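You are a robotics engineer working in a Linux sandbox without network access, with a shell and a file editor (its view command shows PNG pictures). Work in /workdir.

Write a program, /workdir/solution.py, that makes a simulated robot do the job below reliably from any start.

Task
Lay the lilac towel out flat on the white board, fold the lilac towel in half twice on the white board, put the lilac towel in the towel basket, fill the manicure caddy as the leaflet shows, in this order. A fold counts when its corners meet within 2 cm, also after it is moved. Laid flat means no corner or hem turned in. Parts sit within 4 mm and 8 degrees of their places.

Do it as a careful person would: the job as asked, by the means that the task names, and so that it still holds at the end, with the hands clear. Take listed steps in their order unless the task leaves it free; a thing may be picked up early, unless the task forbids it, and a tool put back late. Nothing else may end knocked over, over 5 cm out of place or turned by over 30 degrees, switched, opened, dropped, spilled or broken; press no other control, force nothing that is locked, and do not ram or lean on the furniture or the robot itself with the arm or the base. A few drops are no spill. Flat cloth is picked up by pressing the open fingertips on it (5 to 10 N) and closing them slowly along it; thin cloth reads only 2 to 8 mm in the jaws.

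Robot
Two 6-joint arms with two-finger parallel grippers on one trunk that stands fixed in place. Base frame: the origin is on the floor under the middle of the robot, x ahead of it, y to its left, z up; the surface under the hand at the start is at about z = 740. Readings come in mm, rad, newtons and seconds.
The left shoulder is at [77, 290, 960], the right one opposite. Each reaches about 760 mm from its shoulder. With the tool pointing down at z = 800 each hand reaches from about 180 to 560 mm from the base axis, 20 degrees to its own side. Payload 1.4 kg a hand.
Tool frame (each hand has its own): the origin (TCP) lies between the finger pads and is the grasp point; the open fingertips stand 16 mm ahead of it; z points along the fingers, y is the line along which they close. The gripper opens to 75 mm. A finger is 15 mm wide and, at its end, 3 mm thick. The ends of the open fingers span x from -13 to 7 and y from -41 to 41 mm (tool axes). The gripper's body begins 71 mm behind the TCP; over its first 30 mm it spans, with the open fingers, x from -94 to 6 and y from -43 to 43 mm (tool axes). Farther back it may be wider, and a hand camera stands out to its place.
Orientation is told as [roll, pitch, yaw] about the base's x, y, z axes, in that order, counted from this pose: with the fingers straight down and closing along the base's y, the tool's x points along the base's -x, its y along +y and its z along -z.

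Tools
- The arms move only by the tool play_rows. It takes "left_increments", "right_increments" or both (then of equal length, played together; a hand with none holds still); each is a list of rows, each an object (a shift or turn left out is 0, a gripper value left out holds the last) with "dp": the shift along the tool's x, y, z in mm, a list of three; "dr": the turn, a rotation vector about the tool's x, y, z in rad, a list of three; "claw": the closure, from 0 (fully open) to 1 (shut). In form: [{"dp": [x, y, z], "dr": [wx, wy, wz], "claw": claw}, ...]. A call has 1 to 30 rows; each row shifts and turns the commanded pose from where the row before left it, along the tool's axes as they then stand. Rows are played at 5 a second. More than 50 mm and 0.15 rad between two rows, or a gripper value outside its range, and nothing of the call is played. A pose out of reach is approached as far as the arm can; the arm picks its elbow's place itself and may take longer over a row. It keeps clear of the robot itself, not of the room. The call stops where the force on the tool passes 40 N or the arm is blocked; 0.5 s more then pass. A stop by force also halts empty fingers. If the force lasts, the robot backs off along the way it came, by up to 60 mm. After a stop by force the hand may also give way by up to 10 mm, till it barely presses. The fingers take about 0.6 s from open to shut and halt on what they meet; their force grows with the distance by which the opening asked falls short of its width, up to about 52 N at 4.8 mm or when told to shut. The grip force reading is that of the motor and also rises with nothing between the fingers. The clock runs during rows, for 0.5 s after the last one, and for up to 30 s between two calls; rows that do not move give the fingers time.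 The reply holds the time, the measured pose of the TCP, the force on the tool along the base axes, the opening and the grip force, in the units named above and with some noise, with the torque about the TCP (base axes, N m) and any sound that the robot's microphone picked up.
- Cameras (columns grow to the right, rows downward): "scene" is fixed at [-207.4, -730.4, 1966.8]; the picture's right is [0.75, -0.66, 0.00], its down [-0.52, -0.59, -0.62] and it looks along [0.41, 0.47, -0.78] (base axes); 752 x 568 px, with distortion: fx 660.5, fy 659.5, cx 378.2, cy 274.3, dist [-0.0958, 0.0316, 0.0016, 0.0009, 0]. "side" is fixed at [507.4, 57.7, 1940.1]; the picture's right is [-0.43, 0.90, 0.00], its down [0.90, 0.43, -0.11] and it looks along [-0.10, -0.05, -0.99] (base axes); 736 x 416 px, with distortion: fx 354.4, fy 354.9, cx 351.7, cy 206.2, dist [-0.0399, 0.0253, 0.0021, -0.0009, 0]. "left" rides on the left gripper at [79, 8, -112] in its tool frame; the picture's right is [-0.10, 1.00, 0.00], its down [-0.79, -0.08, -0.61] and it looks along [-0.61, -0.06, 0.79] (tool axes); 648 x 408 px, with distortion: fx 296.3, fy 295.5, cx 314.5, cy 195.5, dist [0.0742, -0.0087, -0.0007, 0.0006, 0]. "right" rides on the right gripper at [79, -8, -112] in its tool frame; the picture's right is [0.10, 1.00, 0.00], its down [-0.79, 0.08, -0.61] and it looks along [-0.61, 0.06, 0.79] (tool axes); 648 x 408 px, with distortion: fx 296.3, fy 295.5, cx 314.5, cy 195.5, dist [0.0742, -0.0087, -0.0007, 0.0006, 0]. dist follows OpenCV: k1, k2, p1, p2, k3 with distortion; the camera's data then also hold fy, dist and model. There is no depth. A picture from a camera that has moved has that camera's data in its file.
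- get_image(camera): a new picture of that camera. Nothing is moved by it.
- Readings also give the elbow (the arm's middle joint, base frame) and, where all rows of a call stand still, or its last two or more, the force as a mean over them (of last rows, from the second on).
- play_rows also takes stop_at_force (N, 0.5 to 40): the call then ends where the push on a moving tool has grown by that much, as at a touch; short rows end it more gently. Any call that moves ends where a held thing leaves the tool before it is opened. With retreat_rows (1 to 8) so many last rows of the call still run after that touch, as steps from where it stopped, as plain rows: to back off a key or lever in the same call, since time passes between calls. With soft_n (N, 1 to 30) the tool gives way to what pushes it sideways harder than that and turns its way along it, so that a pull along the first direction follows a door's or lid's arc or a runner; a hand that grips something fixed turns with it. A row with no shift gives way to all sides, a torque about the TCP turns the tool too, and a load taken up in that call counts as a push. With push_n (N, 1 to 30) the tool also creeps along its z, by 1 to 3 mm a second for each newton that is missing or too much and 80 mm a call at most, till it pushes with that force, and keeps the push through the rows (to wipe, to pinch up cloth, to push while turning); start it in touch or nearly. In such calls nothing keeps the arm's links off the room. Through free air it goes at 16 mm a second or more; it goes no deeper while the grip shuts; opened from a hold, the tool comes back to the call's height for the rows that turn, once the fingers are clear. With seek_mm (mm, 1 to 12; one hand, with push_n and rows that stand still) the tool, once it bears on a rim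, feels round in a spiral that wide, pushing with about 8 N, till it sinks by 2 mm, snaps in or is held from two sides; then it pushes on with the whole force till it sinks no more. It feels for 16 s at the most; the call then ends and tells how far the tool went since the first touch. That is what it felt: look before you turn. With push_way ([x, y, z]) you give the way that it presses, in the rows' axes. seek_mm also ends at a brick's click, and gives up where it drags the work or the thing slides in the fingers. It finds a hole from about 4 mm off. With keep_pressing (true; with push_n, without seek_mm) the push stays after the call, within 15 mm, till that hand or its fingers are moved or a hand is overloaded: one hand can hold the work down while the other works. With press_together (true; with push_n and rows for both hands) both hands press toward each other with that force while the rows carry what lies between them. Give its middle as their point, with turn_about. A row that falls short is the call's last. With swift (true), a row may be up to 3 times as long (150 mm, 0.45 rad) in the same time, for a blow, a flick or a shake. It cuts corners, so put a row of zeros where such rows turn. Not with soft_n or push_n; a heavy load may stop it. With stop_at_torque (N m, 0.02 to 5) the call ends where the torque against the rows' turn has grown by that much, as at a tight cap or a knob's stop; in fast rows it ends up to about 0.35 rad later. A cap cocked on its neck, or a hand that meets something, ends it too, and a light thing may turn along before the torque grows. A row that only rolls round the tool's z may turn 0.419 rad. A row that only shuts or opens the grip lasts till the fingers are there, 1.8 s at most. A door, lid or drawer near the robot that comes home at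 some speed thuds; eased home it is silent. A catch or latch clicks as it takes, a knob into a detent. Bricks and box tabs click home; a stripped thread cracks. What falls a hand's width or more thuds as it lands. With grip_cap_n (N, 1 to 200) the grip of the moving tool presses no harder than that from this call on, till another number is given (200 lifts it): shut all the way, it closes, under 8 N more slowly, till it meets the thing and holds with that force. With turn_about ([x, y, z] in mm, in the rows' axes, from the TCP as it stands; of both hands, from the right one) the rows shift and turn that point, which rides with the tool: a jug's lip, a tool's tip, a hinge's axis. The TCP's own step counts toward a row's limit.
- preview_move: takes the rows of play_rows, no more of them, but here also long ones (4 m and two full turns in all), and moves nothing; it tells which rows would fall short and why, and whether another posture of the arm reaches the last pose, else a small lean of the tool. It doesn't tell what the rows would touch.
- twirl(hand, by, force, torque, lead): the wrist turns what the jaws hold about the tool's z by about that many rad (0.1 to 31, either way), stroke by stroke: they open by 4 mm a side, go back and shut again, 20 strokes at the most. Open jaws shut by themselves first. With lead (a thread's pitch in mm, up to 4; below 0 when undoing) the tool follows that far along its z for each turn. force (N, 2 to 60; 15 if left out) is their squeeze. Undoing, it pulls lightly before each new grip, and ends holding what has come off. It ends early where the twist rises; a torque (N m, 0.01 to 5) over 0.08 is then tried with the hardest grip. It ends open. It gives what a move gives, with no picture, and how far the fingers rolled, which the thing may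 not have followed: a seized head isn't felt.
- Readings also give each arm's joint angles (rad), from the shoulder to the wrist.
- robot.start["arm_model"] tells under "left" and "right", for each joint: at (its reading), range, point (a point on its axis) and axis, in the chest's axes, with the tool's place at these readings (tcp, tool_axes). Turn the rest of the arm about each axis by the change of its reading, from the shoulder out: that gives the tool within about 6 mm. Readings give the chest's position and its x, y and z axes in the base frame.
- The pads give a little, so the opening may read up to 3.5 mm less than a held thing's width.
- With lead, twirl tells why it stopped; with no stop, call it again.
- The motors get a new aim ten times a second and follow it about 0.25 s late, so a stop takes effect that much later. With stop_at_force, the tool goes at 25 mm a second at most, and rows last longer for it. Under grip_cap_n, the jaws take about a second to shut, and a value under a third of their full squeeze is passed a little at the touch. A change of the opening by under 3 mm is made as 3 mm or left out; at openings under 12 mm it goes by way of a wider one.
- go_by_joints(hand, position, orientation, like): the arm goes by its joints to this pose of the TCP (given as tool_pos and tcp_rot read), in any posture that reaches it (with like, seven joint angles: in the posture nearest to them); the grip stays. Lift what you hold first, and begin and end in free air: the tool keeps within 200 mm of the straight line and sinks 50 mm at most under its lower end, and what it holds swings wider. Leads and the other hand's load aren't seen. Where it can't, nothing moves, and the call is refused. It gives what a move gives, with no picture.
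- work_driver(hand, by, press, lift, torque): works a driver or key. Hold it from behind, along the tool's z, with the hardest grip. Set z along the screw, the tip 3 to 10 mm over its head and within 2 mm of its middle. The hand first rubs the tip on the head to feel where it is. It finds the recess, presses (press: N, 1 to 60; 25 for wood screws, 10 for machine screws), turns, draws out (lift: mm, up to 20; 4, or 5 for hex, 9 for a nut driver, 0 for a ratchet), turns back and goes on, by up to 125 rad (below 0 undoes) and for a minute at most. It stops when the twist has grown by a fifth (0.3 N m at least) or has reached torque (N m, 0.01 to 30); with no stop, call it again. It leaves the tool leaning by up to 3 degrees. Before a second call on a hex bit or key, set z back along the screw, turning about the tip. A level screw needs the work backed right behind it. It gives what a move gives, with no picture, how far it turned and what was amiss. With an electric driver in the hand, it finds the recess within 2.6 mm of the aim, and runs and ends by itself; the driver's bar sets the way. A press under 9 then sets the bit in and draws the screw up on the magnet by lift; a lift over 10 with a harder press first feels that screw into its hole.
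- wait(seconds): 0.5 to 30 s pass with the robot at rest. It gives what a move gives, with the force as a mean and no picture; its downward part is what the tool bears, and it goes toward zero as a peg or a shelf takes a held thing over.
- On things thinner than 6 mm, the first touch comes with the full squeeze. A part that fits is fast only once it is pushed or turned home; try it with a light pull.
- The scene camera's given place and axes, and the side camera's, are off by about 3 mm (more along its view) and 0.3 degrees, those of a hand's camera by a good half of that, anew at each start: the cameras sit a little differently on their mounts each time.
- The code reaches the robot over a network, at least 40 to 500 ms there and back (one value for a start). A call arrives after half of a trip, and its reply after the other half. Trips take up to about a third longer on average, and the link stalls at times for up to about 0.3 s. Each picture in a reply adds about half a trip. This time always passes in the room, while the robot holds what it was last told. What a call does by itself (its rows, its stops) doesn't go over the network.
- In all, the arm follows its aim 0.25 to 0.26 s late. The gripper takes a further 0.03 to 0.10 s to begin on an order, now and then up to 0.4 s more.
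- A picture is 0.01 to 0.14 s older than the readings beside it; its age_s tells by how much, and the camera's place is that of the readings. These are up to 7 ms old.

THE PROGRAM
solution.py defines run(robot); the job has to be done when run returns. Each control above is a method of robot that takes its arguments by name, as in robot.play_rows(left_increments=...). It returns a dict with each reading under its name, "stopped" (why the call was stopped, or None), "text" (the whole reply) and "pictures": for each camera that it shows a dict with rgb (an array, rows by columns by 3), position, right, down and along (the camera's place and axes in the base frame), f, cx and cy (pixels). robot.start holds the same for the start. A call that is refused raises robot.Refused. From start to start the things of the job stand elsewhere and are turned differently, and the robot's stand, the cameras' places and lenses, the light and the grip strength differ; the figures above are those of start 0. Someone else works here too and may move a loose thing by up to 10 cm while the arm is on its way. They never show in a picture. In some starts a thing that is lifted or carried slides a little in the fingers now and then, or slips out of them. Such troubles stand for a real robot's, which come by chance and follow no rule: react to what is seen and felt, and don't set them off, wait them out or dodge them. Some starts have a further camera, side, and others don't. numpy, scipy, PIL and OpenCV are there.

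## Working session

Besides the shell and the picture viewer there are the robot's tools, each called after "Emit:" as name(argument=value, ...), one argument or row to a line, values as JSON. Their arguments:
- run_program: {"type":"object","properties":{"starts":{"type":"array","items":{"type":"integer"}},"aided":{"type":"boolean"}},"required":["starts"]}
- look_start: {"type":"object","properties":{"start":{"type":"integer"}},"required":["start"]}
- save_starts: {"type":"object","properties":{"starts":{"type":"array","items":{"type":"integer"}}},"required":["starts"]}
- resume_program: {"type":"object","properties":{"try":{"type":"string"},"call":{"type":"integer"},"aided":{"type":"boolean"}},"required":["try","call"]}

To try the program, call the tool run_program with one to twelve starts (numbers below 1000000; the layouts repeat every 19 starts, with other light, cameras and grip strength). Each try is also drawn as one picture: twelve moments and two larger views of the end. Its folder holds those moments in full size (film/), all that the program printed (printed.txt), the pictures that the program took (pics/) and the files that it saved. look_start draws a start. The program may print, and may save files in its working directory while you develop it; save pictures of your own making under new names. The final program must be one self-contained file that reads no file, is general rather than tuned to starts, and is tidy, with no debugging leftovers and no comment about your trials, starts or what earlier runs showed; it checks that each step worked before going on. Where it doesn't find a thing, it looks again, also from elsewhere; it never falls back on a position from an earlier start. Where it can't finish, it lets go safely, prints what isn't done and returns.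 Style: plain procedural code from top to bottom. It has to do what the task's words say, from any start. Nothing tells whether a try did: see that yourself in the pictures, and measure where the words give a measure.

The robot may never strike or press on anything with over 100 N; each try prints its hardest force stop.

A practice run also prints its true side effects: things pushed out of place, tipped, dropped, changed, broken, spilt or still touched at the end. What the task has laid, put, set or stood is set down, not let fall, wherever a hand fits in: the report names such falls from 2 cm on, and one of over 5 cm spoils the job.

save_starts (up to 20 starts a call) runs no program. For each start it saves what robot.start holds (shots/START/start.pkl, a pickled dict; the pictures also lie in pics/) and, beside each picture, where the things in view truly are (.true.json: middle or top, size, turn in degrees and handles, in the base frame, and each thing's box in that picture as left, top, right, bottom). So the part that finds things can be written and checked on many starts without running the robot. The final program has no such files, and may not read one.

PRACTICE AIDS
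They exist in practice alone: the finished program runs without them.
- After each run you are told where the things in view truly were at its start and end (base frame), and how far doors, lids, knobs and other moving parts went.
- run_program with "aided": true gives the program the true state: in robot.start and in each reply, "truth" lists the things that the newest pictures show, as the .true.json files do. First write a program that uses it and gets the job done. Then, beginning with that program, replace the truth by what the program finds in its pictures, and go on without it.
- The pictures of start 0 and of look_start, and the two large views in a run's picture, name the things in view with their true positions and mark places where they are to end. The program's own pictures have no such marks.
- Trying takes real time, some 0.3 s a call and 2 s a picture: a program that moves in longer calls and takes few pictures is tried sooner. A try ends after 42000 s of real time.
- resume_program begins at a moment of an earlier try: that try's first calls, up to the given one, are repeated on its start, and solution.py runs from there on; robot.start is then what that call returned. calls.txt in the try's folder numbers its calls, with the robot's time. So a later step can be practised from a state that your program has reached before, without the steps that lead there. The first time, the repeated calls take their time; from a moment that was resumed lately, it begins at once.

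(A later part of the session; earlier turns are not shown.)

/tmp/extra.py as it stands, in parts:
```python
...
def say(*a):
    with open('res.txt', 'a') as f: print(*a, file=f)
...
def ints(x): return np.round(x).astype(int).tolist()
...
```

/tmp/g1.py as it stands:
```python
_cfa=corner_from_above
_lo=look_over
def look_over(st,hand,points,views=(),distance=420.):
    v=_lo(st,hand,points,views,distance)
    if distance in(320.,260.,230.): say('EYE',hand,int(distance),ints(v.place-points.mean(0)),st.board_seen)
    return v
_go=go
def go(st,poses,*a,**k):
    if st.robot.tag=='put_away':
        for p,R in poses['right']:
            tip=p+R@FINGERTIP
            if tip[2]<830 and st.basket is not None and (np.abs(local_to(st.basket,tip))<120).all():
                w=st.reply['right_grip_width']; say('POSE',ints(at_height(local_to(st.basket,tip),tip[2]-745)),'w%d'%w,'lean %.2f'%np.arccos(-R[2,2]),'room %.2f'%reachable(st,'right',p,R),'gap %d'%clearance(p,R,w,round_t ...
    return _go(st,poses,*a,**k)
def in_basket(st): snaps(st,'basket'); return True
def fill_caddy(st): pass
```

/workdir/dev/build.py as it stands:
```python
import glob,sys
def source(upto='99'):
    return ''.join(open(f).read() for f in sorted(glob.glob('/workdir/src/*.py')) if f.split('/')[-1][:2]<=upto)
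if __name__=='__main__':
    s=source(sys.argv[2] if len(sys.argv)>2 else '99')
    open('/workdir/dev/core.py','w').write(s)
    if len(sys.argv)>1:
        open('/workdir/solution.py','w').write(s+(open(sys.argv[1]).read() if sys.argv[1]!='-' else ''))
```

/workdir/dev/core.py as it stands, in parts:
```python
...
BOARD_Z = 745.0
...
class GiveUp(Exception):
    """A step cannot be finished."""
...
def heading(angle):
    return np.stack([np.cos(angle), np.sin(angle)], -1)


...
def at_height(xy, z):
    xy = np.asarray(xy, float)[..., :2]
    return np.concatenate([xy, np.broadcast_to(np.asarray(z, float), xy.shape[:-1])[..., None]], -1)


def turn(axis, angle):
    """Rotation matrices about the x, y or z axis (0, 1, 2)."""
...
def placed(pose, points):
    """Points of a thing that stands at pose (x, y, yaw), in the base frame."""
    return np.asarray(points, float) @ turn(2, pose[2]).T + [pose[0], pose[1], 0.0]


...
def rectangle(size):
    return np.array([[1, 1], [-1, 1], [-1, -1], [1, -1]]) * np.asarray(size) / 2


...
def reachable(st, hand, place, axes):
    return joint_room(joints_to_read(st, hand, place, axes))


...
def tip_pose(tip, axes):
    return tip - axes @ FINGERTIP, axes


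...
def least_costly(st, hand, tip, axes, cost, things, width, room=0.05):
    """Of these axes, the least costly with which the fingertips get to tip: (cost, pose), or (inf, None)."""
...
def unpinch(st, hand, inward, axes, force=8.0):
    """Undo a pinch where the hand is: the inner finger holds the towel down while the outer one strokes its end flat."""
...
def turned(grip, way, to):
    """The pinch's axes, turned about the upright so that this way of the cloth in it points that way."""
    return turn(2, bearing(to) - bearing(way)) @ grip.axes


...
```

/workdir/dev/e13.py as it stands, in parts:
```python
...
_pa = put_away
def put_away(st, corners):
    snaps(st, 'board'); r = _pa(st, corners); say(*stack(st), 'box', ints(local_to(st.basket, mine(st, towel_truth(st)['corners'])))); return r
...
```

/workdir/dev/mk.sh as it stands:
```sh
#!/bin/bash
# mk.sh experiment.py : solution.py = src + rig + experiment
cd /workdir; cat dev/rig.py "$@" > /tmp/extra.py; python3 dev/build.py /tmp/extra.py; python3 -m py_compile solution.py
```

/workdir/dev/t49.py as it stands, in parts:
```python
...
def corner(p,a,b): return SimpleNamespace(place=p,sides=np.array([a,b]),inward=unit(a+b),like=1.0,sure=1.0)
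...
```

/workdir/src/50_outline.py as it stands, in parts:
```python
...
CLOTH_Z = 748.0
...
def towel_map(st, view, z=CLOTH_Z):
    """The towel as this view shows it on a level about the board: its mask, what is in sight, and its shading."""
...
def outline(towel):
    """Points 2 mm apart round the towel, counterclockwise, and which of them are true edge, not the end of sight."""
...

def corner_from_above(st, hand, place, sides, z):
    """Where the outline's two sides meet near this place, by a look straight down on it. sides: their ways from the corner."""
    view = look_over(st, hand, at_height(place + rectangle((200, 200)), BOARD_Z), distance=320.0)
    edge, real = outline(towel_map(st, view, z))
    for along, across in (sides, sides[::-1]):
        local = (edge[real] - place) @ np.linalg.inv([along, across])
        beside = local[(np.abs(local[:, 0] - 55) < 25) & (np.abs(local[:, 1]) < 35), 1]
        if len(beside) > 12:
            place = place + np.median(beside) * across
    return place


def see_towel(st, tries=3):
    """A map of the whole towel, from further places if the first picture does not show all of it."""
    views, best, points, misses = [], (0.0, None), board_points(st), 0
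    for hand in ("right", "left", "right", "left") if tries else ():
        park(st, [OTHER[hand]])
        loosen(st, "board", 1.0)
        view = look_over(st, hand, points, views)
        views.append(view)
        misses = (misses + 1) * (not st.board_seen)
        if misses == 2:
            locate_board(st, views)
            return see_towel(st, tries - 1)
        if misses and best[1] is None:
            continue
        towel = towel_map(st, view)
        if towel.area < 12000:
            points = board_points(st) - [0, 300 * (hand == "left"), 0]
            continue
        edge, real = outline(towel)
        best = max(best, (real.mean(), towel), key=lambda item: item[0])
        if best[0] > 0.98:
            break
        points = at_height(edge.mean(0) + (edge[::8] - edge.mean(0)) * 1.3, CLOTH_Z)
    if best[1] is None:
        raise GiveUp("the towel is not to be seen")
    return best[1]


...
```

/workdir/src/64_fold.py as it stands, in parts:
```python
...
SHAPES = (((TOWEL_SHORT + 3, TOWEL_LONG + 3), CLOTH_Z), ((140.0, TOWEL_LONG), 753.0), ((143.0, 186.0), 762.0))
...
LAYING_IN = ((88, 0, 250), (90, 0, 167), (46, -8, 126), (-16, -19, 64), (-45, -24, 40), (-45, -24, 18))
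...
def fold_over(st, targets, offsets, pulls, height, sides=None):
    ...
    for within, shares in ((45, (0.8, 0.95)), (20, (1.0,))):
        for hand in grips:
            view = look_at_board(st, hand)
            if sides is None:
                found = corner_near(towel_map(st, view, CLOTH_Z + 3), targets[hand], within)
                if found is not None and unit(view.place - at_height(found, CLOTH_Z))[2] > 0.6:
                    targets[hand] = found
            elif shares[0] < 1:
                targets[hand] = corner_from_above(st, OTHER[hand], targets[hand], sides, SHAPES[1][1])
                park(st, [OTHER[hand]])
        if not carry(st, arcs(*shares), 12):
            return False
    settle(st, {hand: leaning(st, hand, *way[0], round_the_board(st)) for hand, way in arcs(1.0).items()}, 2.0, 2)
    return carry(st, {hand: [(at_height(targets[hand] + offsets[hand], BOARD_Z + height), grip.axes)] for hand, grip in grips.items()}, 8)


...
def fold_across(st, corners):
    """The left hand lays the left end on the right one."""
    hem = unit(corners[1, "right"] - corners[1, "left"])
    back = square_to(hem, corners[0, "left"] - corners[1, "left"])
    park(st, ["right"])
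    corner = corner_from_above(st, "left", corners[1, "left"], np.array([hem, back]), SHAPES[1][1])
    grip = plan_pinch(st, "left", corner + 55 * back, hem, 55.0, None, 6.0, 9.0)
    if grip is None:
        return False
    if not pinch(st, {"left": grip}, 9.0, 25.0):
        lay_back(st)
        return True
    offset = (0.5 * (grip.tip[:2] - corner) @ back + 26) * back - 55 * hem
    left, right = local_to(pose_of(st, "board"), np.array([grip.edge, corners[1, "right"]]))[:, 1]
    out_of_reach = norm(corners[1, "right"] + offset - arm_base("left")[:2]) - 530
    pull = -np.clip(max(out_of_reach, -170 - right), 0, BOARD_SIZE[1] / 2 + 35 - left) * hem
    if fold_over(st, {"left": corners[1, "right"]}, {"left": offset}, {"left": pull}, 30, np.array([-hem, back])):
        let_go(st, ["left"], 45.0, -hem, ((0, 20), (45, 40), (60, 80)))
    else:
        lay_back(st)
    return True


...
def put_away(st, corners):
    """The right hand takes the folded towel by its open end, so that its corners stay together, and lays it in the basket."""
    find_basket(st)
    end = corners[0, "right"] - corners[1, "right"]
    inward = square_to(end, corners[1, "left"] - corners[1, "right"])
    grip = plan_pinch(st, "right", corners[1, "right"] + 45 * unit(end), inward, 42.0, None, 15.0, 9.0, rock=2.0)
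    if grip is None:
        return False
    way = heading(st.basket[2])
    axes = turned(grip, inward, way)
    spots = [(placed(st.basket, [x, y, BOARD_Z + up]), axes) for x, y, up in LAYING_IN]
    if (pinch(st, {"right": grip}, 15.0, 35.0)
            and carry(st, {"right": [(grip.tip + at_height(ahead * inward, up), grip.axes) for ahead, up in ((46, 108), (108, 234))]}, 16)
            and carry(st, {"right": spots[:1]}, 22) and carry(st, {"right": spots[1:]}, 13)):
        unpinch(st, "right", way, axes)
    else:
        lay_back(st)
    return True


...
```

```bash
cd /workdir; python3 - <<'E'
def sub(f,a,b):
    s=open(f).read(); assert s.count(a)==1,(f,a,s.count(a)); open(f,'w').write(s.replace(a,b))
f='src/64_fold.py'
sub(f,'''def put_away(st, corners):''','''def plan_laying_in(st, grip):
    """Of the two ways round that the towel fits the basket, the handier one: the basket's pose for it, and the tool's axes."""
    options, pitch = [], np.arange(-8, 9) * 0.05
    for pose in (st.basket, st.basket + [0, 0, np.pi]):
        axes = turned(grip, grip.inward, heading(pose[2])) @ turn(1, pitch)
        cost, found = least_costly(st, "right", placed(pose, [-85, -24, BOARD_Z + 10]), axes, np.abs(pitch), [], grip.width, 0.12)
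        if found is not None:
            options.append((cost - 0.1 * np.cos(pose[2]), pose, found[1]))
    if not options:
        raise GiveUp("the towel basket is out of reach")
    return min(options, key=lambda item: item[0])[1:]


def put_away(st, corners):''')
sub(f,'''    way = heading(st.basket[2])
    axes = turned(grip, inward, way)
    spots = [(placed(st.basket, [x, y, BOARD_Z + up]), axes) for x, y, up in LAYING_IN]
''','''    basket, axes = plan_laying_in(st, grip)
    spots = [(placed(basket, [x, y, BOARD_Z + up]), axes) for x, y, up in LAYING_IN]
''')
sub(f,'unpinch(st, "right", way, axes)','unpinch(st, "right", heading(basket[2]), axes)')
sub(f,'np.array([hem, back]), SHAPES[1][1])','np.array([hem, back]))')
sub(f,'targets[hand], sides, SHAPES[1][1])','targets[hand], sides)')
f='src/50_outline.py'
s=open(f).read(); a=s.index('def corner_from_above'); b=s.index('def see_towel')
s=s[:a]+'''def corner_from_above(st, hand, place, sides):
    """Where two sides of the halved towel meet near this place, by a look down on it. sides: their ways from the corner.

    From beyond a side, the lower ply makes the outline; from within, the upper one.
    """
    view = look_over(st, hand, at_height(place + (rectangle((110, 110)) + 25) @ sides, BOARD_Z), distance=300.0)
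    for along, across in (sides, sides[::-1]):
        edge, real = outline(towel_map(st, view, CLOTH_Z + 11 * ((view.place[:2] - place) @ across > 0)))
        local = (edge[real] - place) @ np.linalg.inv([along, across])
        beside = local[(np.abs(local[:, 0] - 55) < 25) & (np.abs(local[:, 1]) < 35), 1]
        if len(beside) > 12:
            place = place + np.median(beside) * across
    return place


'''+s[b:]
open(f,'w').write(s)
E
cat >> /tmp/g1.py <<'E'
_pl=plan_laying_in
def plan_laying_in(st,grip):
    p,R=_pl(st,grip); say('POSE basket',ints(p[:2]),'yaw %.2f'%p[2],'pitch %.2f'%np.arcsin(R[2,0]),'was %.2f'%np.arcsin(grip.axes[2,0]),'room',[round(float(reachable(st,'right',*tip_pose(placed(p,[x,y,745+z]),R))),2) for x,y,z in LAYING_IN+((-70,-24,8),(-88,-24,80))]); return p,R
go=_go
E
sed -i 's/(320.,260.,230.)/(300.,)/' /tmp/g1.py
sh dev/mk.sh dev/e13.py /tmp/g1.py; for k in $(seq 0 18); do RUN=25 FLAT=1 timeout 500 python3 dev/fake.py $k; echo -n "$k "; grep "EYE\|POSE\|Error\|stopped" /tmp/fake_start$k/res.txt | tr '\n' ';' | sed 's/, /,/g; s/POSE//g; s/EYE//g; s/lean/l/g; s/room/r/g; s/True/T/g; s/right/r/g; s/ 300//g; s/0\././g'; echo; done
```

```text
0  left [-14,21,286] T; r [-8,3,287] T; basket [441,-446] yaw -.05 pitch -.14 was -.14 r [.16,.52,.76,.87,.77,.75,.65,.68];
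1  left [-11,20,284] T; r [-28,-12,285] T; basket [370,-391] yaw -.05 pitch -.14 was -.14 r [.35,.66,.72,.52,.39,.36,.26,.33];
2  left [-10,21,285] T; r [-10,-3,285] T; basket [388,-352] yaw .05 pitch -.14 was -.14 r [.34,.64,.7,.55,.41,.38,.28,.35];
3  left [-13,2,286] T; r [-36,-8,284] T; basket [483,-445] yaw -.05 pitch -.14 was -.14 r [-.27,.39,.68,.81,.86,.86,.8,.82];
4  left [-10,21,285] T; r [-31,-11,285] T; basket [335,-305] yaw 3.19 pitch -.14 was -.14 r [-.23,.1,.25,.4,.42,.47,.45,.18];
5  left [-11,20,285] T; r [-26,-17,286] T; basket [435,-402] yaw -.05 pitch -.14 was -.14 r [.23,.57,.69,.77,.65,.62,.51,.55];
6  left [-11,20,285] T; r [-14,2,287] T; basket [344,-397] yaw 3.14 pitch -.14 was -.14 r [-.26,.07,.19,.25,.28,.28,.28,.12];
7  left [-14,21,285] T; r [-11,-11,286] T; basket [427,-352] yaw -.10 pitch -.14 was -.14 r [.26,.49,.52,.58,.52,.49,.38,.42];
8  left [7,13,286] T; r [-31,-11,285] T; basket [437,-303] yaw -.05 pitch -.14 was -.14 r [.24,.42,.44,.48,.5,.5,.39,.43];
9  left [-9,15,286] T; r [-35,1,285] T; basket [333,-346] yaw 3.19 pitch -.14 was -.14 r [-.25,.08,.24,.35,.37,.37,.37,.18];
10  left [-43,-4,284] T; r [-13,-13,284] T; basket [349,-435] yaw .00 pitch -.14 was -.14 r [.36,.69,.88,.56,.45,.43,.35,.41];
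11  left [-10,9,287] T; r [-11,-12,287] T; basket [435,-349] yaw -.05 pitch -.14 was -.14 r [.25,.52,.56,.62,.56,.53,.42,.46];
12  left [-15,12,285] T; r [-13,-12,284] T; basket [442,-450] yaw -.05 pitch -.14 was -.14 r [.15,.52,.76,.88,.78,.76,.66,.69];
13  left [-11,20,285] False; r [-28,4,286] T; basket [325,-386] yaw 3.14 pitch -.14 was -.14 r [-.26,.07,.2,.27,.3,.3,.3,.18];
14  left [-16,12,285] T; r [-41,6,283] T; basket [450,-435] yaw .00 pitch -.14 was -.14 r [.15,.52,.76,.89,.8,.78,.67,.7];
15  left [-11,20,284] T; r [-13,-25,284] T; basket [500,-405] yaw .00 pitch -.14 was -.14 r [-.27,.36,.67,.77,.8,.8,.8,.82];
16  left [-6,15,286] T; r [-15,-6,284] T; basket [483,-448] yaw -.05 pitch -.14 was -.14 r [-.27,.38,.67,.82,.86,.86,.81,.82];
17  left [-10,21,285] T; r [-5,-7,287] T; basket [347,-292] yaw 3.14 pitch -.14 was -.14 r [-.22,.11,.26,.39,.4,.46,.42,.15];
18  left [-10,21,284] T; r [-25,-20,285] T; basket [443,-354] yaw .00 pitch -.14 was -.14 r [.23,.57,.62,.69,.61,.59,.48,.51];
```

```bash
cd /workdir; sh dev/mk.sh dev/e13.py; python3 dev/build.py
```

```text
(no output)
```

Emit:
run_program(
  starts=[145,146,147,148,149,150,151,152,153,154,155,156],
  aided=true,
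)

```text
start 145: the program ran to its end; ended at 635 s after 257 calls; force stops 0; side effects: none; picture: runs/025_start145/film.png
truly, at the start (base frame, mm): lilac towel middle [513.0, -53.0, 763.0], its own corners [[437.0, 25.0, 748.0], [428.0, -103.0, 748.0], [589.0, -93.0, 748.0], [524.0, 34.0, 748.0]], 32% lying open; white board top [471.0, -54.0, 744.0], turned -88.0 degrees; towel basket top [442.0, -452.0, 745.0], turned -92.0 degrees; manicure caddy middle [579.0, 328.0, 753.0], turned 10.0 degrees; base coat bottle middle [291.0, 299.0, 776.0], turned 155.0 degrees; red lacquer bottle middle [362.0, 358.0, 780.0], turned -14.0 degrees; plum lacquer bottle middle [407.0, 375.0, 780.0], turned 11.0 degrees; top coat bottle middle [290.0, 412.0, 776.0], turned -108.0 degrees; remover bottle middle [414.0, 230.0, 789.0], turned -90.0 degrees; cuticle oil bottle middle [289.0, 238.0, 781.0], turned 99.0 degrees; hand cream pot middle [414.0, 305.0, 771.0], turned -90.0 degrees; white board middle [471.0, -54.0, 742.0], turned -88.0 degrees; bottle tray middle [381.0, 305.0, 744.0], turned -90.0 degrees; towel basket middle [442.0, -452.0, 762.0], turned -92.0 degrees
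truly, at the end (base frame, mm): lilac towel middle [495.0, 6.0, 748.0], its own corners [[331.0, 161.0, 754.0], [686.0, 129.0, 743.0], [663.0, -143.0, 751.0], [299.0, -113.0, 753.0]], 100% lying open; white board top [471.0, -54.0, 744.0], turned -88.0 degrees; towel basket top [442.0, -452.0, 745.0], turned -92.0 degrees; manicure caddy middle [579.0, 328.0, 753.0], turned 10.0 degrees; base coat bottle middle [291.0, 299.0, 776.0], turned 155.0 degrees; red lacquer bottle middle [362.0, 358.0, 780.0], turned -14.0 degrees; plum lacquer bottle middle [407.0, 375.0, 780.0], turned 11.0 degrees; top coat bottle middle [290.0, 412.0, 776.0], turned -108.0 degrees; remover bottle middle [414.0, 230.0, 789.0], turned -90.0 degrees; cuticle oil bottle middle [289.0, 238.0, 781.0], turned 99.0 degrees; hand cream pot middle [414.0, 305.0, 771.0], turned -90.0 degrees; bottle tray middle [381.0, 305.0, 744.0], turned -90.0 degrees; towel basket middle [442.0, -452.0, 762.0], turned -92.0 degrees; white board middle [471.0, -54.0, 742.0], turned -88.0 degrees

start 146: the program ran to its end; ended at 664 s after 272 calls; force stops 0; side effects: none; picture: runs/025_start146/film.png
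truly, at the start (base frame, mm): lilac towel middle [430.0, -9.0, 763.0], its own corners [[355.0, 69.0, 748.0], [345.0, -59.0, 748.0], [506.0, -49.0, 748.0], [441.0, 78.0, 748.0]], 31% lying open; white board top [388.0, -10.0, 744.0], turned -88.0 degrees; towel basket top [323.0, -389.0, 745.0], turned -91.0 degrees; manicure caddy middle [498.0, 423.0, 753.0], turned 83.0 degrees; base coat bottle middle [191.0, 249.0, 776.0], turned 126.0 degrees; red lacquer bottle middle [243.0, 440.0, 780.0], turned -90.0 degrees; plum lacquer bottle middle [243.0, 269.0, 780.0], turned -90.0 degrees; top coat bottle middle [243.0, 384.0, 780.0], turned -90.0 degrees; remover bottle middle [314.0, 280.0, 789.0], turned -90.0 degrees; cuticle oil bottle middle [314.0, 430.0, 785.0], turned -90.0 degrees; hand cream pot middle [314.0, 355.0, 771.0], turned -90.0 degrees; white board middle [388.0, -10.0, 742.0], turned -88.0 degrees; bottle tray middle [280.0, 355.0, 744.0], turned -90.0 degrees; towel basket middle [323.0, -389.0, 762.0], turned -91.0 degrees; manicure leaflet middle [708.0, 305.0, 873.0], turned -94.0 degrees
truly, at the end (base frame, mm): lilac towel middle [455.0, -41.0, 756.0], its own corners [[524.0, -132.0, 760.0], [525.0, -126.0, 754.0], [522.0, -127.0, 748.0], [514.0, -119.0, 770.0]], 27% lying open; white board top [388.0, -10.0, 744.0], turned -88.0 degrees; towel basket top [323.0, -389.0, 745.0], turned -91.0 degrees; manicure caddy middle [498.0, 423.0, 753.0], turned 83.0 degrees; base coat bottle middle [191.0, 249.0, 776.0], turned 126.0 degrees; red lacquer bottle middle [243.0, 440.0, 780.0], turned -90.0 degrees; plum lacquer bottle middle [243.0, 269.0, 780.0], turned -90.0 degrees; top coat bottle middle [243.0, 384.0, 780.0], turned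 -90.0 degrees; remover bottle middle [314.0, 280.0, 789.0], turned -90.0 degrees; cuticle oil bottle middle [314.0, 430.0, 785.0], turned -90.0 degrees; hand cream pot middle [314.0, 355.0, 771.0], turned -90.0 degrees; towel basket middle [323.0, -389.0, 762.0], turned -91.0 degrees; bottle tray middle [280.0, 355.0, 744.0], turned -90.0 degrees; white board middle [388.0, -10.0, 742.0], turned -88.0 degrees; manicure leaflet middle [708.0, 305.0, 873.0], turned -94.0 degrees

start 147: the program ran to its end; ended at 644 s after 267 calls; force stops 0; side effects: none; picture: runs/025_start147/film.png
truly, at the start (base frame, mm): lilac towel middle [518.0, -62.0, 763.0], its own corners [[449.0, 23.0, 748.0], [428.0, -104.0, 748.0], [590.0, -109.0, 748.0], [536.0, 24.0, 748.0]], 32% lying open; white board top [475.0, -59.0, 744.0], turned -93.0 degrees; towel basket top [450.0, -435.0, 745.0], turned -90.0 degrees; manicure caddy middle [555.0, 358.0, 753.0], turned 83.0 degrees; base coat bottle middle [359.0, 400.0, 780.0], turned -40.0 degrees; red lacquer bottle middle [291.0, 231.0, 776.0], turned -41.0 degrees; plum lacquer bottle middle [343.0, 219.0, 780.0], turned -90.0 degrees; top coat bottle middle [449.0, 432.0, 776.0], turned 43.0 degrees; remover bottle middle [342.0, 301.0, 789.0], turned -53.0 degrees; cuticle oil bottle middle [414.0, 380.0, 785.0], turned -90.0 degrees; hand cream pot middle [414.0, 305.0, 771.0], turned -90.0 degrees; white board middle [475.0, -59.0, 742.0], turned -93.0 degrees; bottle tray middle [380.0, 305.0, 744.0], turned -90.0 degrees; towel basket middle [450.0, -435.0, 762.0], turned -90.0 degrees
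truly, at the end (base frame, mm): lilac towel middle [471.0, -43.0, 749.0], its own corners [[309.0, -197.0, 753.0], [387.0, 160.0, 748.0], [571.0, 119.0, 754.0], [521.0, -239.0, 754.0]], 86% lying open; white board top [475.0, -59.0, 744.0], turned -93.0 degrees; towel basket top [450.0, -435.0, 745.0], turned -90.0 degrees; manicure caddy middle [555.0, 358.0, 753.0], turned 83.0 degrees; base coat bottle middle [359.0, 400.0, 780.0], turned -40.0 degrees; red lacquer bottle middle [291.0, 231.0, 776.0], turned -41.0 degrees; plum lacquer bottle middle [343.0, 219.0, 780.0], turned -90.0 degrees; top coat bottle middle [449.0, 432.0, 776.0], turned 43.0 degrees; remover bottle middle [342.0, 301.0, 789.0], turned -53.0 degrees; cuticle oil bottle middle [414.0, 380.0, 785.0], turned -90.0 degrees; hand cream pot middle [414.0, 305.0, 771.0], turned -90.0 degrees; bottle tray middle [380.0, 305.0, 744.0], turned -90.0 degrees; towel basket middle [450.0, -435.0, 762.0], turned -90.0 degrees; white board middle [475.0, -59.0, 742.0], turned -93.0 degrees

start 148: the program ran to its end; ended at 645 s after 270 calls; force stops 0; side effects: none; picture: runs/025_start148/film.png
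truly, at the start (base frame, mm): lilac towel middle [569.0, 2.0, 763.0], its own corners [[496.0, 82.0, 748.0], [483.0, -46.0, 748.0], [644.0, -41.0, 748.0], [583.0, 88.0, 748.0]], 31% lying open; white board top [527.0, 2.0, 744.0], turned -90.0 degrees; towel basket top [499.0, -406.0, 745.0], turned -89.0 degrees; manicure caddy middle [628.0, 373.0, 753.0], turned -80.0 degrees; base coat bottle middle [393.0, 326.0, 780.0], turned -90.0 degrees; red lacquer bottle middle [393.0, 440.0, 780.0], turned -90.0 degrees; plum lacquer bottle middle [393.0, 269.0, 780.0], turned -90.0 degrees; top coat bottle middle [388.0, 396.0, 780.0], turned -118.0 degrees; remover bottle middle [464.0, 280.0, 789.0], turned -90.0 degrees; cuticle oil bottle middle [482.0, 447.0, 785.0], turned 5.0 degrees; hand cream pot middle [464.0, 355.0, 771.0], turned -90.0 degrees; bottle tray middle [430.0, 355.0, 744.0], turned -90.0 degrees; white board middle [527.0, 2.0, 742.0], turned -90.0 degrees; towel basket middle [499.0, -406.0, 762.0], turned -89.0 degrees
truly, at the end (base frame, mm): lilac towel middle [525.0, -405.0, 760.0], its own corners [[436.0, -475.0, 762.0], [450.0, -476.0, 754.0], [451.0, -465.0, 748.0], [451.0, -463.0, 769.0]], 26% lying open; white board top [527.0, 2.0, 744.0], turned -90.0 degrees; towel basket top [499.0, -406.0, 745.0], turned -89.0 degrees; manicure caddy middle [628.0, 373.0, 753.0], turned -80.0 degrees; base coat bottle middle [393.0, 326.0, 780.0], turned -90.0 degrees; red lacquer bottle middle [393.0, 440.0, 780.0], turned -90.0 degrees; plum lacquer bottle middle [393.0, 269.0, 780.0], turned -90.0 degrees; top coat bottle middle [388.0, 396.0, 780.0], turned -118.0 degrees; remover bottle middle [464.0, 280.0, 789.0], turned -90.0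 degrees; cuticle oil bottle middle [482.0, 447.0, 785.0], turned 5.0 degrees; hand cream pot middle [464.0, 355.0, 771.0], turned -90.0 degrees; bottle tray middle [430.0, 355.0, 744.0], turned -90.0 degrees; towel basket middle [499.0, -406.0, 762.0], turned -89.0 degrees

start 149: the program ran to its end; ended at 654 s after 269 calls; force stops 0; side effects: none; picture: runs/025_start149/film.png
truly, at the start (base frame, mm): lilac towel middle [562.0, -61.0, 763.0], its own corners [[484.0, 15.0, 748.0], [479.0, -114.0, 748.0], [639.0, -98.0, 748.0], [570.0, 27.0, 748.0]], 32% lying open; white board top [520.0, -63.0, 744.0], turned -86.0 degrees; towel basket top [482.0, -449.0, 745.0], turned -92.0 degrees; manicure caddy middle [615.0, 298.0, 753.0], turned -85.0 degrees; base coat bottle middle [340.0, 232.0, 776.0], turned 171.0 degrees; red lacquer bottle middle [393.0, 390.0, 780.0], turned -90.0 degrees; plum lacquer bottle middle [357.0, 432.0, 776.0], turned -179.0 degrees; top coat bottle middle [392.0, 300.0, 780.0], turned 45.0 degrees; remover bottle middle [464.0, 230.0, 789.0], turned -90.0 degrees; cuticle oil bottle middle [464.0, 380.0, 785.0], turned -90.0 degrees; hand cream pot middle [464.0, 305.0, 771.0], turned -90.0 degrees; bottle tray middle [430.0, 305.0, 744.0], turned -90.0 degrees; white board middle [520.0, -63.0, 742.0], turned -86.0 degrees
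truly, at the end (base frame, mm): lilac towel middle [504.0, -63.0, 748.0], its own corners [[635.0, 124.0, 754.0], [652.0, -234.0, 759.0], [380.0, -252.0, 752.0], [360.0, 112.0, 748.0]], 100% lying open; white board top [520.0, -63.0, 744.0], turned -86.0 degrees; towel basket top [482.0, -449.0, 745.0], turned -92.0 degrees; manicure caddy middle [615.0, 298.0, 753.0], turned -85.0 degrees; base coat bottle middle [340.0, 232.0, 776.0], turned 171.0 degrees; red lacquer bottle middle [393.0, 390.0, 780.0], turned -90.0 degrees; plum lacquer bottle middle [357.0, 432.0, 776.0], turned -179.0 degrees; top coat bottle middle [392.0, 300.0, 780.0], turned 45.0 degrees; remover bottle middle [464.0, 230.0, 789.0], turned -90.0 degrees; cuticle oil bottle middle [464.0, 380.0, 785.0], turned -90.0 degrees; hand cream pot middle [464.0, 305.0, 771.0], turned -90.0 degrees; bottle tray middle [430.0, 305.0, 744.0], turned -90.0 degrees; towel basket middle [482.0, -449.0, 762.0], turned -92.0 degrees; white board middle [520.0, -63.0, 742.0], turned -86.0 degrees

start 150: the program ran to its end; ended at 664 s after 284 calls; force stops 0; side effects: none; picture: runs/025_start150/film.png
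truly, at the start (base frame, mm): lilac towel middle [423.0, 78.0, 763.0], its own corners [[347.0, 156.0, 748.0], [338.0, 28.0, 748.0], [499.0, 39.0, 748.0], [433.0, 165.0, 748.0]], 31% lying open; white board top [381.0, 77.0, 744.0], turned -88.0 degrees; towel basket top [344.0, -292.0, 745.0], turned -91.0 degrees; manicure caddy middle [491.0, 519.0, 753.0], turned 77.0 degrees; base coat bottle middle [190.0, 430.0, 776.0], turned -9.0 degrees; red lacquer bottle middle [283.0, 524.0, 780.0], turned -107.0 degrees; plum lacquer bottle middle [243.0, 369.0, 780.0], turned -90.0 degrees; top coat bottle middle [246.0, 414.0, 780.0], turned 105.0 degrees; remover bottle middle [314.0, 380.0, 789.0], turned -90.0 degrees; cuticle oil bottle middle [335.0, 526.0, 785.0], turned -24.0 degrees; hand cream pot middle [314.0, 455.0, 771.0], turned -90.0 degrees; white board middle [381.0, 77.0, 742.0], turned -88.0 degrees; bottle tray middle [280.0, 455.0, 744.0], turned -90.0 degrees; towel basket middle [344.0, -292.0, 762.0], turned -91.0 degrees
truly, at the end (base frame, mm): lilac towel middle [389.0, 36.0, 757.0], its own corners [[210.0, 173.0, 748.0], [430.0, -41.0, 748.0], [526.0, -140.0, 748.0], [325.0, 76.0, 760.0]], 46% lying open; white board top [381.0, 77.0, 744.0], turned -88.0 degrees; towel basket top [345.0, -292.0, 745.0], turned -91.0 degrees; manicure caddy middle [491.0, 519.0, 753.0], turned 77.0 degrees; base coat bottle middle [190.0, 430.0, 776.0], turned -9.0 degrees; red lacquer bottle middle [283.0, 524.0, 780.0], turned -107.0 degrees; plum lacquer bottle middle [243.0, 369.0, 780.0], turned -90.0 degrees; top coat bottle middle [246.0, 414.0, 780.0], turned 105.0 degrees; remover bottle middle [314.0, 380.0, 789.0], turned -90.0 degrees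; cuticle oil bottle middle [335.0, 526.0, 785.0], turned -24.0 degrees; hand cream pot middle [314.0, 455.0, 771.0], turned -90.0 degrees; towel basket middle [345.0, -292.0, 762.0], turned -91.0 degrees; bottle tray middle [280.0, 455.0, 744.0], turned -90.0 degrees; white board middle [381.0, 77.0, 742.0], turned -88.0 degrees

start 151: the program ran to its end; ended at 693 s after 312 calls; force stops 0; side effects: none; picture: runs/025_start151/film.png
truly, at the start (base frame, mm): lilac towel middle [522.0, 23.0, 763.0], its own corners [[450.0, 105.0, 748.0], [435.0, -23.0, 748.0], [596.0, -20.0, 748.0], [537.0, 110.0, 748.0]], 31% lying open; white board top [480.0, 24.0, 744.0], turned -91.0 degrees; towel basket top [443.0, -355.0, 745.0], turned -91.0 degrees; manicure caddy middle [584.0, 400.0, 753.0], turned -87.0 degrees; base coat bottle middle [360.0, 492.0, 780.0], turned 61.0 degrees; red lacquer bottle middle [292.0, 290.0, 776.0], turned 139.0 degrees; plum lacquer bottle middle [290.0, 406.0, 776.0], turned 152.0 degrees; top coat bottle middle [343.0, 433.0, 780.0], turned -90.0 degrees; remover bottle middle [353.0, 367.0, 789.0], turned 94.0 degrees; cuticle oil bottle middle [414.0, 480.0, 785.0], turned -90.0 degrees; hand cream pot middle [414.0, 405.0, 771.0], turned -90.0 degrees; bottle tray middle [380.0, 405.0, 744.0], turned -90.0 degrees; white board middle [480.0, 24.0, 742.0], turned -91.0 degrees; towel basket middle [443.0, -355.0, 762.0], turned -91.0 degrees
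truly, at the end (base frame, mm): lilac towel middle [465.0, -358.0, 756.0], its own corners [[387.0, -417.0, 754.0], [371.0, -417.0, 751.0], [386.0, -416.0, 769.0], [381.0, -413.0, 748.0]], 26% lying open; white board top [480.0, 24.0, 744.0], turned -91.0 degrees; towel basket top [443.0, -355.0, 745.0], turned -91.0 degrees; manicure caddy middle [575.0, 397.0, 753.0], turned -85.0 degrees; base coat bottle middle [360.0, 492.0, 780.0], turned 61.0 degrees; red lacquer bottle middle [292.0, 290.0, 776.0], turned 139.0 degrees; plum lacquer bottle middle [290.0, 406.0, 776.0], turned 152.0 degrees; top coat bottle middle [343.0, 433.0, 780.0], turned -90.0 degrees; remover bottle middle [597.0, 458.0, 793.0], turned 64.0 degrees; cuticle oil bottle middle [602.0, 400.0, 789.0], turned -107.0 degrees; hand cream pot middle [414.0, 405.0, 771.0], turned -90.0 degrees; manicure leaflet middle [815.0, 266.0, 873.0], turned -86.0 degrees; towel basket middle [443.0, -355.0, 762.0], turned -91.0 degrees; bottle tray middle [380.0, 405.0, 744.0], turned -90.0 degrees; white board middle [480.0, 24.0, 742.0], turned -91.0 degrees

start 152: the program ran to its end; ended at 698 s after 281 calls; force stops 0; side effects: none; picture: runs/025_start152/film.png
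truly, at the start (base frame, mm): lilac towel middle [522.0, -68.0, 763.0], its own corners [[450.0, 14.0, 748.0], [434.0, -114.0, 748.0], [596.0, -112.0, 748.0], [537.0, 18.0, 748.0]], 31% lying open; white board top [480.0, -68.0, 744.0], turned -91.0 degrees; towel basket top [441.0, -447.0, 745.0], turned -94.0 degrees; manicure caddy middle [568.0, 299.0, 753.0], turned -86.0 degrees; base coat bottle middle [343.0, 276.0, 780.0], turned -90.0 degrees; red lacquer bottle middle [323.0, 384.0, 780.0], turned 168.0 degrees; plum lacquer bottle middle [291.0, 256.0, 776.0], turned -20.0 degrees; top coat bottle middle [390.0, 433.0, 776.0], turned 117.0 degrees; remover bottle middle [414.0, 230.0, 789.0], turned -90.0 degrees; cuticle oil bottle middle [397.0, 367.0, 785.0], turned 113.0 degrees; hand cream pot middle [414.0, 305.0, 771.0], turned -90.0 degrees; bottle tray middle [380.0, 305.0, 744.0], turned -90.0 degrees; white board middle [480.0, -68.0, 742.0], turned -91.0 degrees; towel basket middle [441.0, -447.0, 762.0], turned -94.0 degrees
truly, at the end (base frame, mm): lilac towel middle [454.0, -105.0, 756.0], its own corners [[520.0, -191.0, 756.0], [514.0, -201.0, 760.0], [515.0, -183.0, 767.0], [518.0, -191.0, 750.0]], 26% lying open; white board top [480.0, -68.0, 744.0], turned -91.0 degrees; towel basket top [441.0, -447.0, 745.0], turned -94.0 degrees; manicure caddy middle [568.0, 299.0, 753.0], turned -86.0 degrees; base coat bottle middle [343.0, 276.0, 780.0], turned -90.0 degrees; red lacquer bottle middle [323.0, 384.0, 780.0], turned 168.0 degrees; plum lacquer bottle middle [291.0, 256.0, 776.0], turned -20.0 degrees; top coat bottle middle [390.0, 433.0, 776.0], turned 117.0 degrees; remover bottle middle [414.0, 230.0, 789.0], turned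 -90.0 degrees; cuticle oil bottle middle [397.0, 367.0, 785.0], turned 113.0 degrees; hand cream pot middle [414.0, 305.0, 771.0], turned -90.0 degrees; bottle tray middle [380.0, 305.0, 744.0], turned -90.0 degrees; towel basket middle [441.0, -447.0, 762.0], turned -94.0 degrees; white board middle [480.0, -68.0, 742.0], turned -91.0 degrees

start 153: the program ran to its end; ended at 652 s after 294 calls; force stops 0; side effects: none; picture: runs/025_start153/film.png
truly, at the start (base frame, mm): lilac towel middle [448.0, -27.0, 763.0], its own corners [[374.0, 53.0, 748.0], [361.0, -75.0, 748.0], [522.0, -69.0, 748.0], [461.0, 60.0, 748.0]], 31% lying open; white board top [405.0, -27.0, 744.0], turned -90.0 degrees; towel basket top [371.0, -390.0, 745.0], turned -92.0 degrees; manicure caddy middle [530.0, 380.0, 753.0], turned -172.0 degrees; base coat bottle middle [293.0, 327.0, 780.0], turned -90.0 degrees; red lacquer bottle middle [293.0, 441.0, 780.0], turned -90.0 degrees; plum lacquer bottle middle [293.0, 270.0, 780.0], turned -90.0 degrees; top coat bottle middle [241.0, 402.0, 776.0], turned 34.0 degrees; remover bottle middle [364.0, 280.0, 789.0], turned -90.0 degrees; cuticle oil bottle middle [342.0, 447.0, 785.0], turned 130.0 degrees; hand cream pot middle [364.0, 355.0, 771.0], turned -90.0 degrees; white board middle [405.0, -27.0, 742.0], turned -90.0 degrees; bottle tray middle [330.0, 355.0, 744.0], turned -90.0 degrees; towel basket middle [371.0, -390.0, 762.0], turned -92.0 degrees
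truly, at the end (base frame, mm): lilac towel middle [441.0, -61.0, 757.0], its own corners [[501.0, -150.0, 748.0], [505.0, -138.0, 765.0], [501.0, -156.0, 762.0], [505.0, -150.0, 754.0]], 27% lying open; white board top [405.0, -27.0, 744.0], turned -90.0 degrees; towel basket top [371.0, -391.0, 745.0], turned -92.0 degrees; manicure caddy middle [530.0, 380.0, 753.0], turned -172.0 degrees; base coat bottle middle [293.0, 327.0, 780.0], turned -90.0 degrees; red lacquer bottle middle [293.0, 441.0, 780.0], turned -90.0 degrees; plum lacquer bottle middle [293.0, 270.0, 780.0], turned -90.0 degrees; top coat bottle middle [241.0, 402.0, 776.0], turned 34.0 degrees; remover bottle middle [364.0, 280.0, 789.0], turned -90.0 degrees; cuticle oil bottle middle [342.0, 447.0, 785.0], turned 130.0 degrees; hand cream pot middle [364.0, 355.0, 771.0], turned -90.0 degrees; bottle tray middle [330.0, 355.0, 744.0], turned -90.0 degrees; towel basket middle [371.0, -391.0, 762.0], turned -92.0 degrees; white board middle [405.0, -27.0, 742.0], turned -90.0 degrees

start 154: the program ran to its end; ended at 648 s after 288 calls; force stops 0; side effects: none; picture: runs/025_start154/film.png
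truly, at the start (base frame, mm): lilac towel middle [450.0, 54.0, 763.0], its own corners [[376.0, 133.0, 748.0], [364.0, 5.0, 748.0], [525.0, 12.0, 748.0], [462.0, 141.0, 748.0]], 31% lying open; white board top [408.0, 53.0, 744.0], turned -89.0 degrees; towel basket top [387.0, -353.0, 745.0], turned -86.0 degrees; manicure caddy middle [548.0, 429.0, 753.0], turned -100.0 degrees; base coat bottle middle [293.0, 376.0, 780.0], turned -90.0 degrees; red lacquer bottle middle [346.0, 413.0, 780.0], turned -111.0 degrees; plum lacquer bottle middle [293.0, 319.0, 780.0], turned -90.0 degrees; top coat bottle middle [293.0, 433.0, 780.0], turned -90.0 degrees; remover bottle middle [364.0, 330.0, 789.0], turned -90.0 degrees; cuticle oil bottle middle [237.0, 400.0, 781.0], turned 127.0 degrees; hand cream pot middle [363.0, 476.0, 771.0], turned 28.0 degrees; bottle tray middle [331.0, 405.0, 744.0], turned -90.0 degrees; white board middle [408.0, 53.0, 742.0], turned -89.0 degrees; towel basket middle [387.0, -353.0, 762.0], turned -86.0 degrees
truly, at the end (base frame, mm): lilac towel middle [405.0, -343.0, 758.0], its own corners [[337.0, -418.0, 752.0], [328.0, -414.0, 753.0], [341.0, -418.0, 767.0], [333.0, -407.0, 748.0]], 26% lying open; white board top [408.0, 53.0, 744.0], turned -89.0 degrees; towel basket top [387.0, -353.0, 745.0], turned -86.0 degrees; manicure caddy middle [548.0, 429.0, 753.0], turned -100.0 degrees; base coat bottle middle [293.0, 376.0, 780.0], turned -90.0 degrees; red lacquer bottle middle [346.0, 413.0, 780.0], turned -111.0 degrees; plum lacquer bottle middle [293.0, 319.0, 780.0], turned -90.0 degrees; top coat bottle middle [293.0, 433.0, 780.0], turned -90.0 degrees; remover bottle middle [364.0, 330.0, 789.0], turned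 -90.0 degrees; cuticle oil bottle middle [237.0, 400.0, 781.0], turned 127.0 degrees; hand cream pot middle [363.0, 476.0, 771.0], turned 28.0 degrees; towel basket middle [387.0, -353.0, 762.0], turned -86.0 degrees; bottle tray middle [331.0, 405.0, 744.0], turned -90.0 degrees; white board middle [408.0, 53.0, 742.0], turned -89.0 degrees

start 155: the program ran to its end; ended at 638 s after 270 calls; force stops 0; side effects: none; picture: runs/025_start155/film.png
truly, at the start (base frame, mm): lilac towel middle [573.0, -79.0, 763.0], its own corners [[499.0, 2.0, 748.0], [486.0, -127.0, 748.0], [648.0, -121.0, 748.0], [586.0, 8.0, 748.0]], 31% lying open; white board top [531.0, -79.0, 744.0], turned -90.0 degrees; towel basket top [483.0, -445.0, 745.0], turned -94.0 degrees; manicure caddy middle [627.0, 321.0, 753.0], turned -83.0 degrees; base coat bottle middle [393.0, 276.0, 780.0], turned -90.0 degrees; red lacquer bottle middle [382.0, 378.0, 780.0], turned 76.0 degrees; plum lacquer bottle middle [393.0, 219.0, 780.0], turned -90.0 degrees; top coat bottle middle [341.0, 229.0, 776.0], turned -116.0 degrees; remover bottle middle [464.0, 230.0, 789.0], turned -90.0 degrees; cuticle oil bottle middle [464.0, 380.0, 785.0], turned -90.0 degrees; hand cream pot middle [455.0, 301.0, 771.0], turned -100.0 degrees; white board middle [531.0, -79.0, 742.0], turned -90.0 degrees; bottle tray middle [430.0, 305.0, 744.0], turned -90.0 degrees; towel basket middle [483.0, -445.0, 762.0], turned -94.0 degrees
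truly, at the end (base frame, mm): lilac towel middle [501.0, -84.0, 748.0], its own corners [[366.0, 98.0, 748.0], [367.0, -269.0, 748.0], [640.0, -261.0, 748.0], [638.0, 97.0, 748.0]], 99% lying open; white board top [531.0, -79.0, 744.0], turned -90.0 degrees; towel basket top [483.0, -445.0, 745.0], turned -94.0 degrees; manicure caddy middle [627.0, 321.0, 753.0], turned -83.0 degrees; base coat bottle middle [393.0, 276.0, 780.0], turned -90.0 degrees; red lacquer bottle middle [382.0, 378.0, 780.0], turned 76.0 degrees; plum lacquer bottle middle [393.0, 219.0, 780.0], turned -90.0 degrees; top coat bottle middle [341.0, 229.0, 776.0], turned -116.0 degrees; remover bottle middle [464.0, 230.0, 789.0], turned -90.0 degrees; cuticle oil bottle middle [464.0, 380.0, 785.0], turned -90.0 degrees; hand cream pot middle [455.0, 301.0, 771.0], turned -100.0 degrees; bottle tray middle [430.0, 305.0, 744.0], turned -90.0 degrees; towel basket middle [483.0, -445.0, 762.0], turned -94.0 degrees; white board middle [531.0, -79.0, 742.0], turned -90.0 degrees

start 156: the program ran to its end; ended at 670 s after 263 calls; force stops 0; side effects: none; picture: runs/025_start156/film.png
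truly, at the start (base frame, mm): lilac towel middle [429.0, 81.0, 763.0], its own corners [[354.0, 160.0, 748.0], [344.0, 32.0, 748.0], [505.0, 41.0, 748.0], [441.0, 168.0, 748.0]], 31% lying open; white board top [387.0, 80.0, 744.0], turned -89.0 degrees; towel basket top [334.0, -305.0, 745.0], turned -86.0 degrees; manicure caddy middle [436.0, 485.0, 753.0], turned 89.0 degrees; base coat bottle middle [243.0, 426.0, 780.0], turned -90.0 degrees; red lacquer bottle middle [229.0, 583.0, 776.0], turned -81.0 degrees; plum lacquer bottle middle [243.0, 369.0, 780.0], turned -90.0 degrees; top coat bottle middle [269.0, 516.0, 780.0], turned 107.0 degrees; remover bottle middle [314.0, 380.0, 789.0], turned -90.0 degrees; cuticle oil bottle middle [314.0, 530.0, 785.0], turned -90.0 degrees; hand cream pot middle [327.0, 445.0, 771.0], turned 149.0 degrees; white board middle [387.0, 80.0, 742.0], turned -89.0 degrees; bottle tray middle [280.0, 455.0, 744.0], turned -90.0 degrees; towel basket middle [334.0, -305.0, 762.0], turned -86.0 degrees
truly, at the end (base frame, mm): lilac towel middle [403.0, 82.0, 748.0], its own corners [[268.0, -104.0, 748.0], [267.0, 262.0, 748.0], [542.0, 261.0, 748.0], [545.0, -96.0, 753.0]], 100% lying open; white board top [387.0, 80.0, 744.0], turned -89.0 degrees; towel basket top [334.0, -305.0, 745.0], turned -86.0 degrees; manicure caddy middle [436.0, 485.0, 753.0], turned 89.0 degrees; base coat bottle middle [243.0, 426.0, 780.0], turned -90.0 degrees; red lacquer bottle middle [229.0, 583.0, 776.0], turned -81.0 degrees; plum lacquer bottle middle [243.0, 369.0, 780.0], turned -90.0 degrees; top coat bottle middle [269.0, 516.0, 780.0], turned 107.0 degrees; remover bottle middle [314.0, 380.0, 789.0], turned -90.0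 degrees; cuticle oil bottle middle [314.0, 530.0, 785.0], turned -90.0 degrees; hand cream pot middle [327.0, 445.0, 771.0], turned 149.0 degrees; towel basket middle [334.0, -305.0, 762.0], turned -86.0 degrees; bottle tray middle [280.0, 455.0, 744.0], turned -90.0 degrees; white board middle [387.0, 80.0, 742.0], turned -89.0 degrees
```

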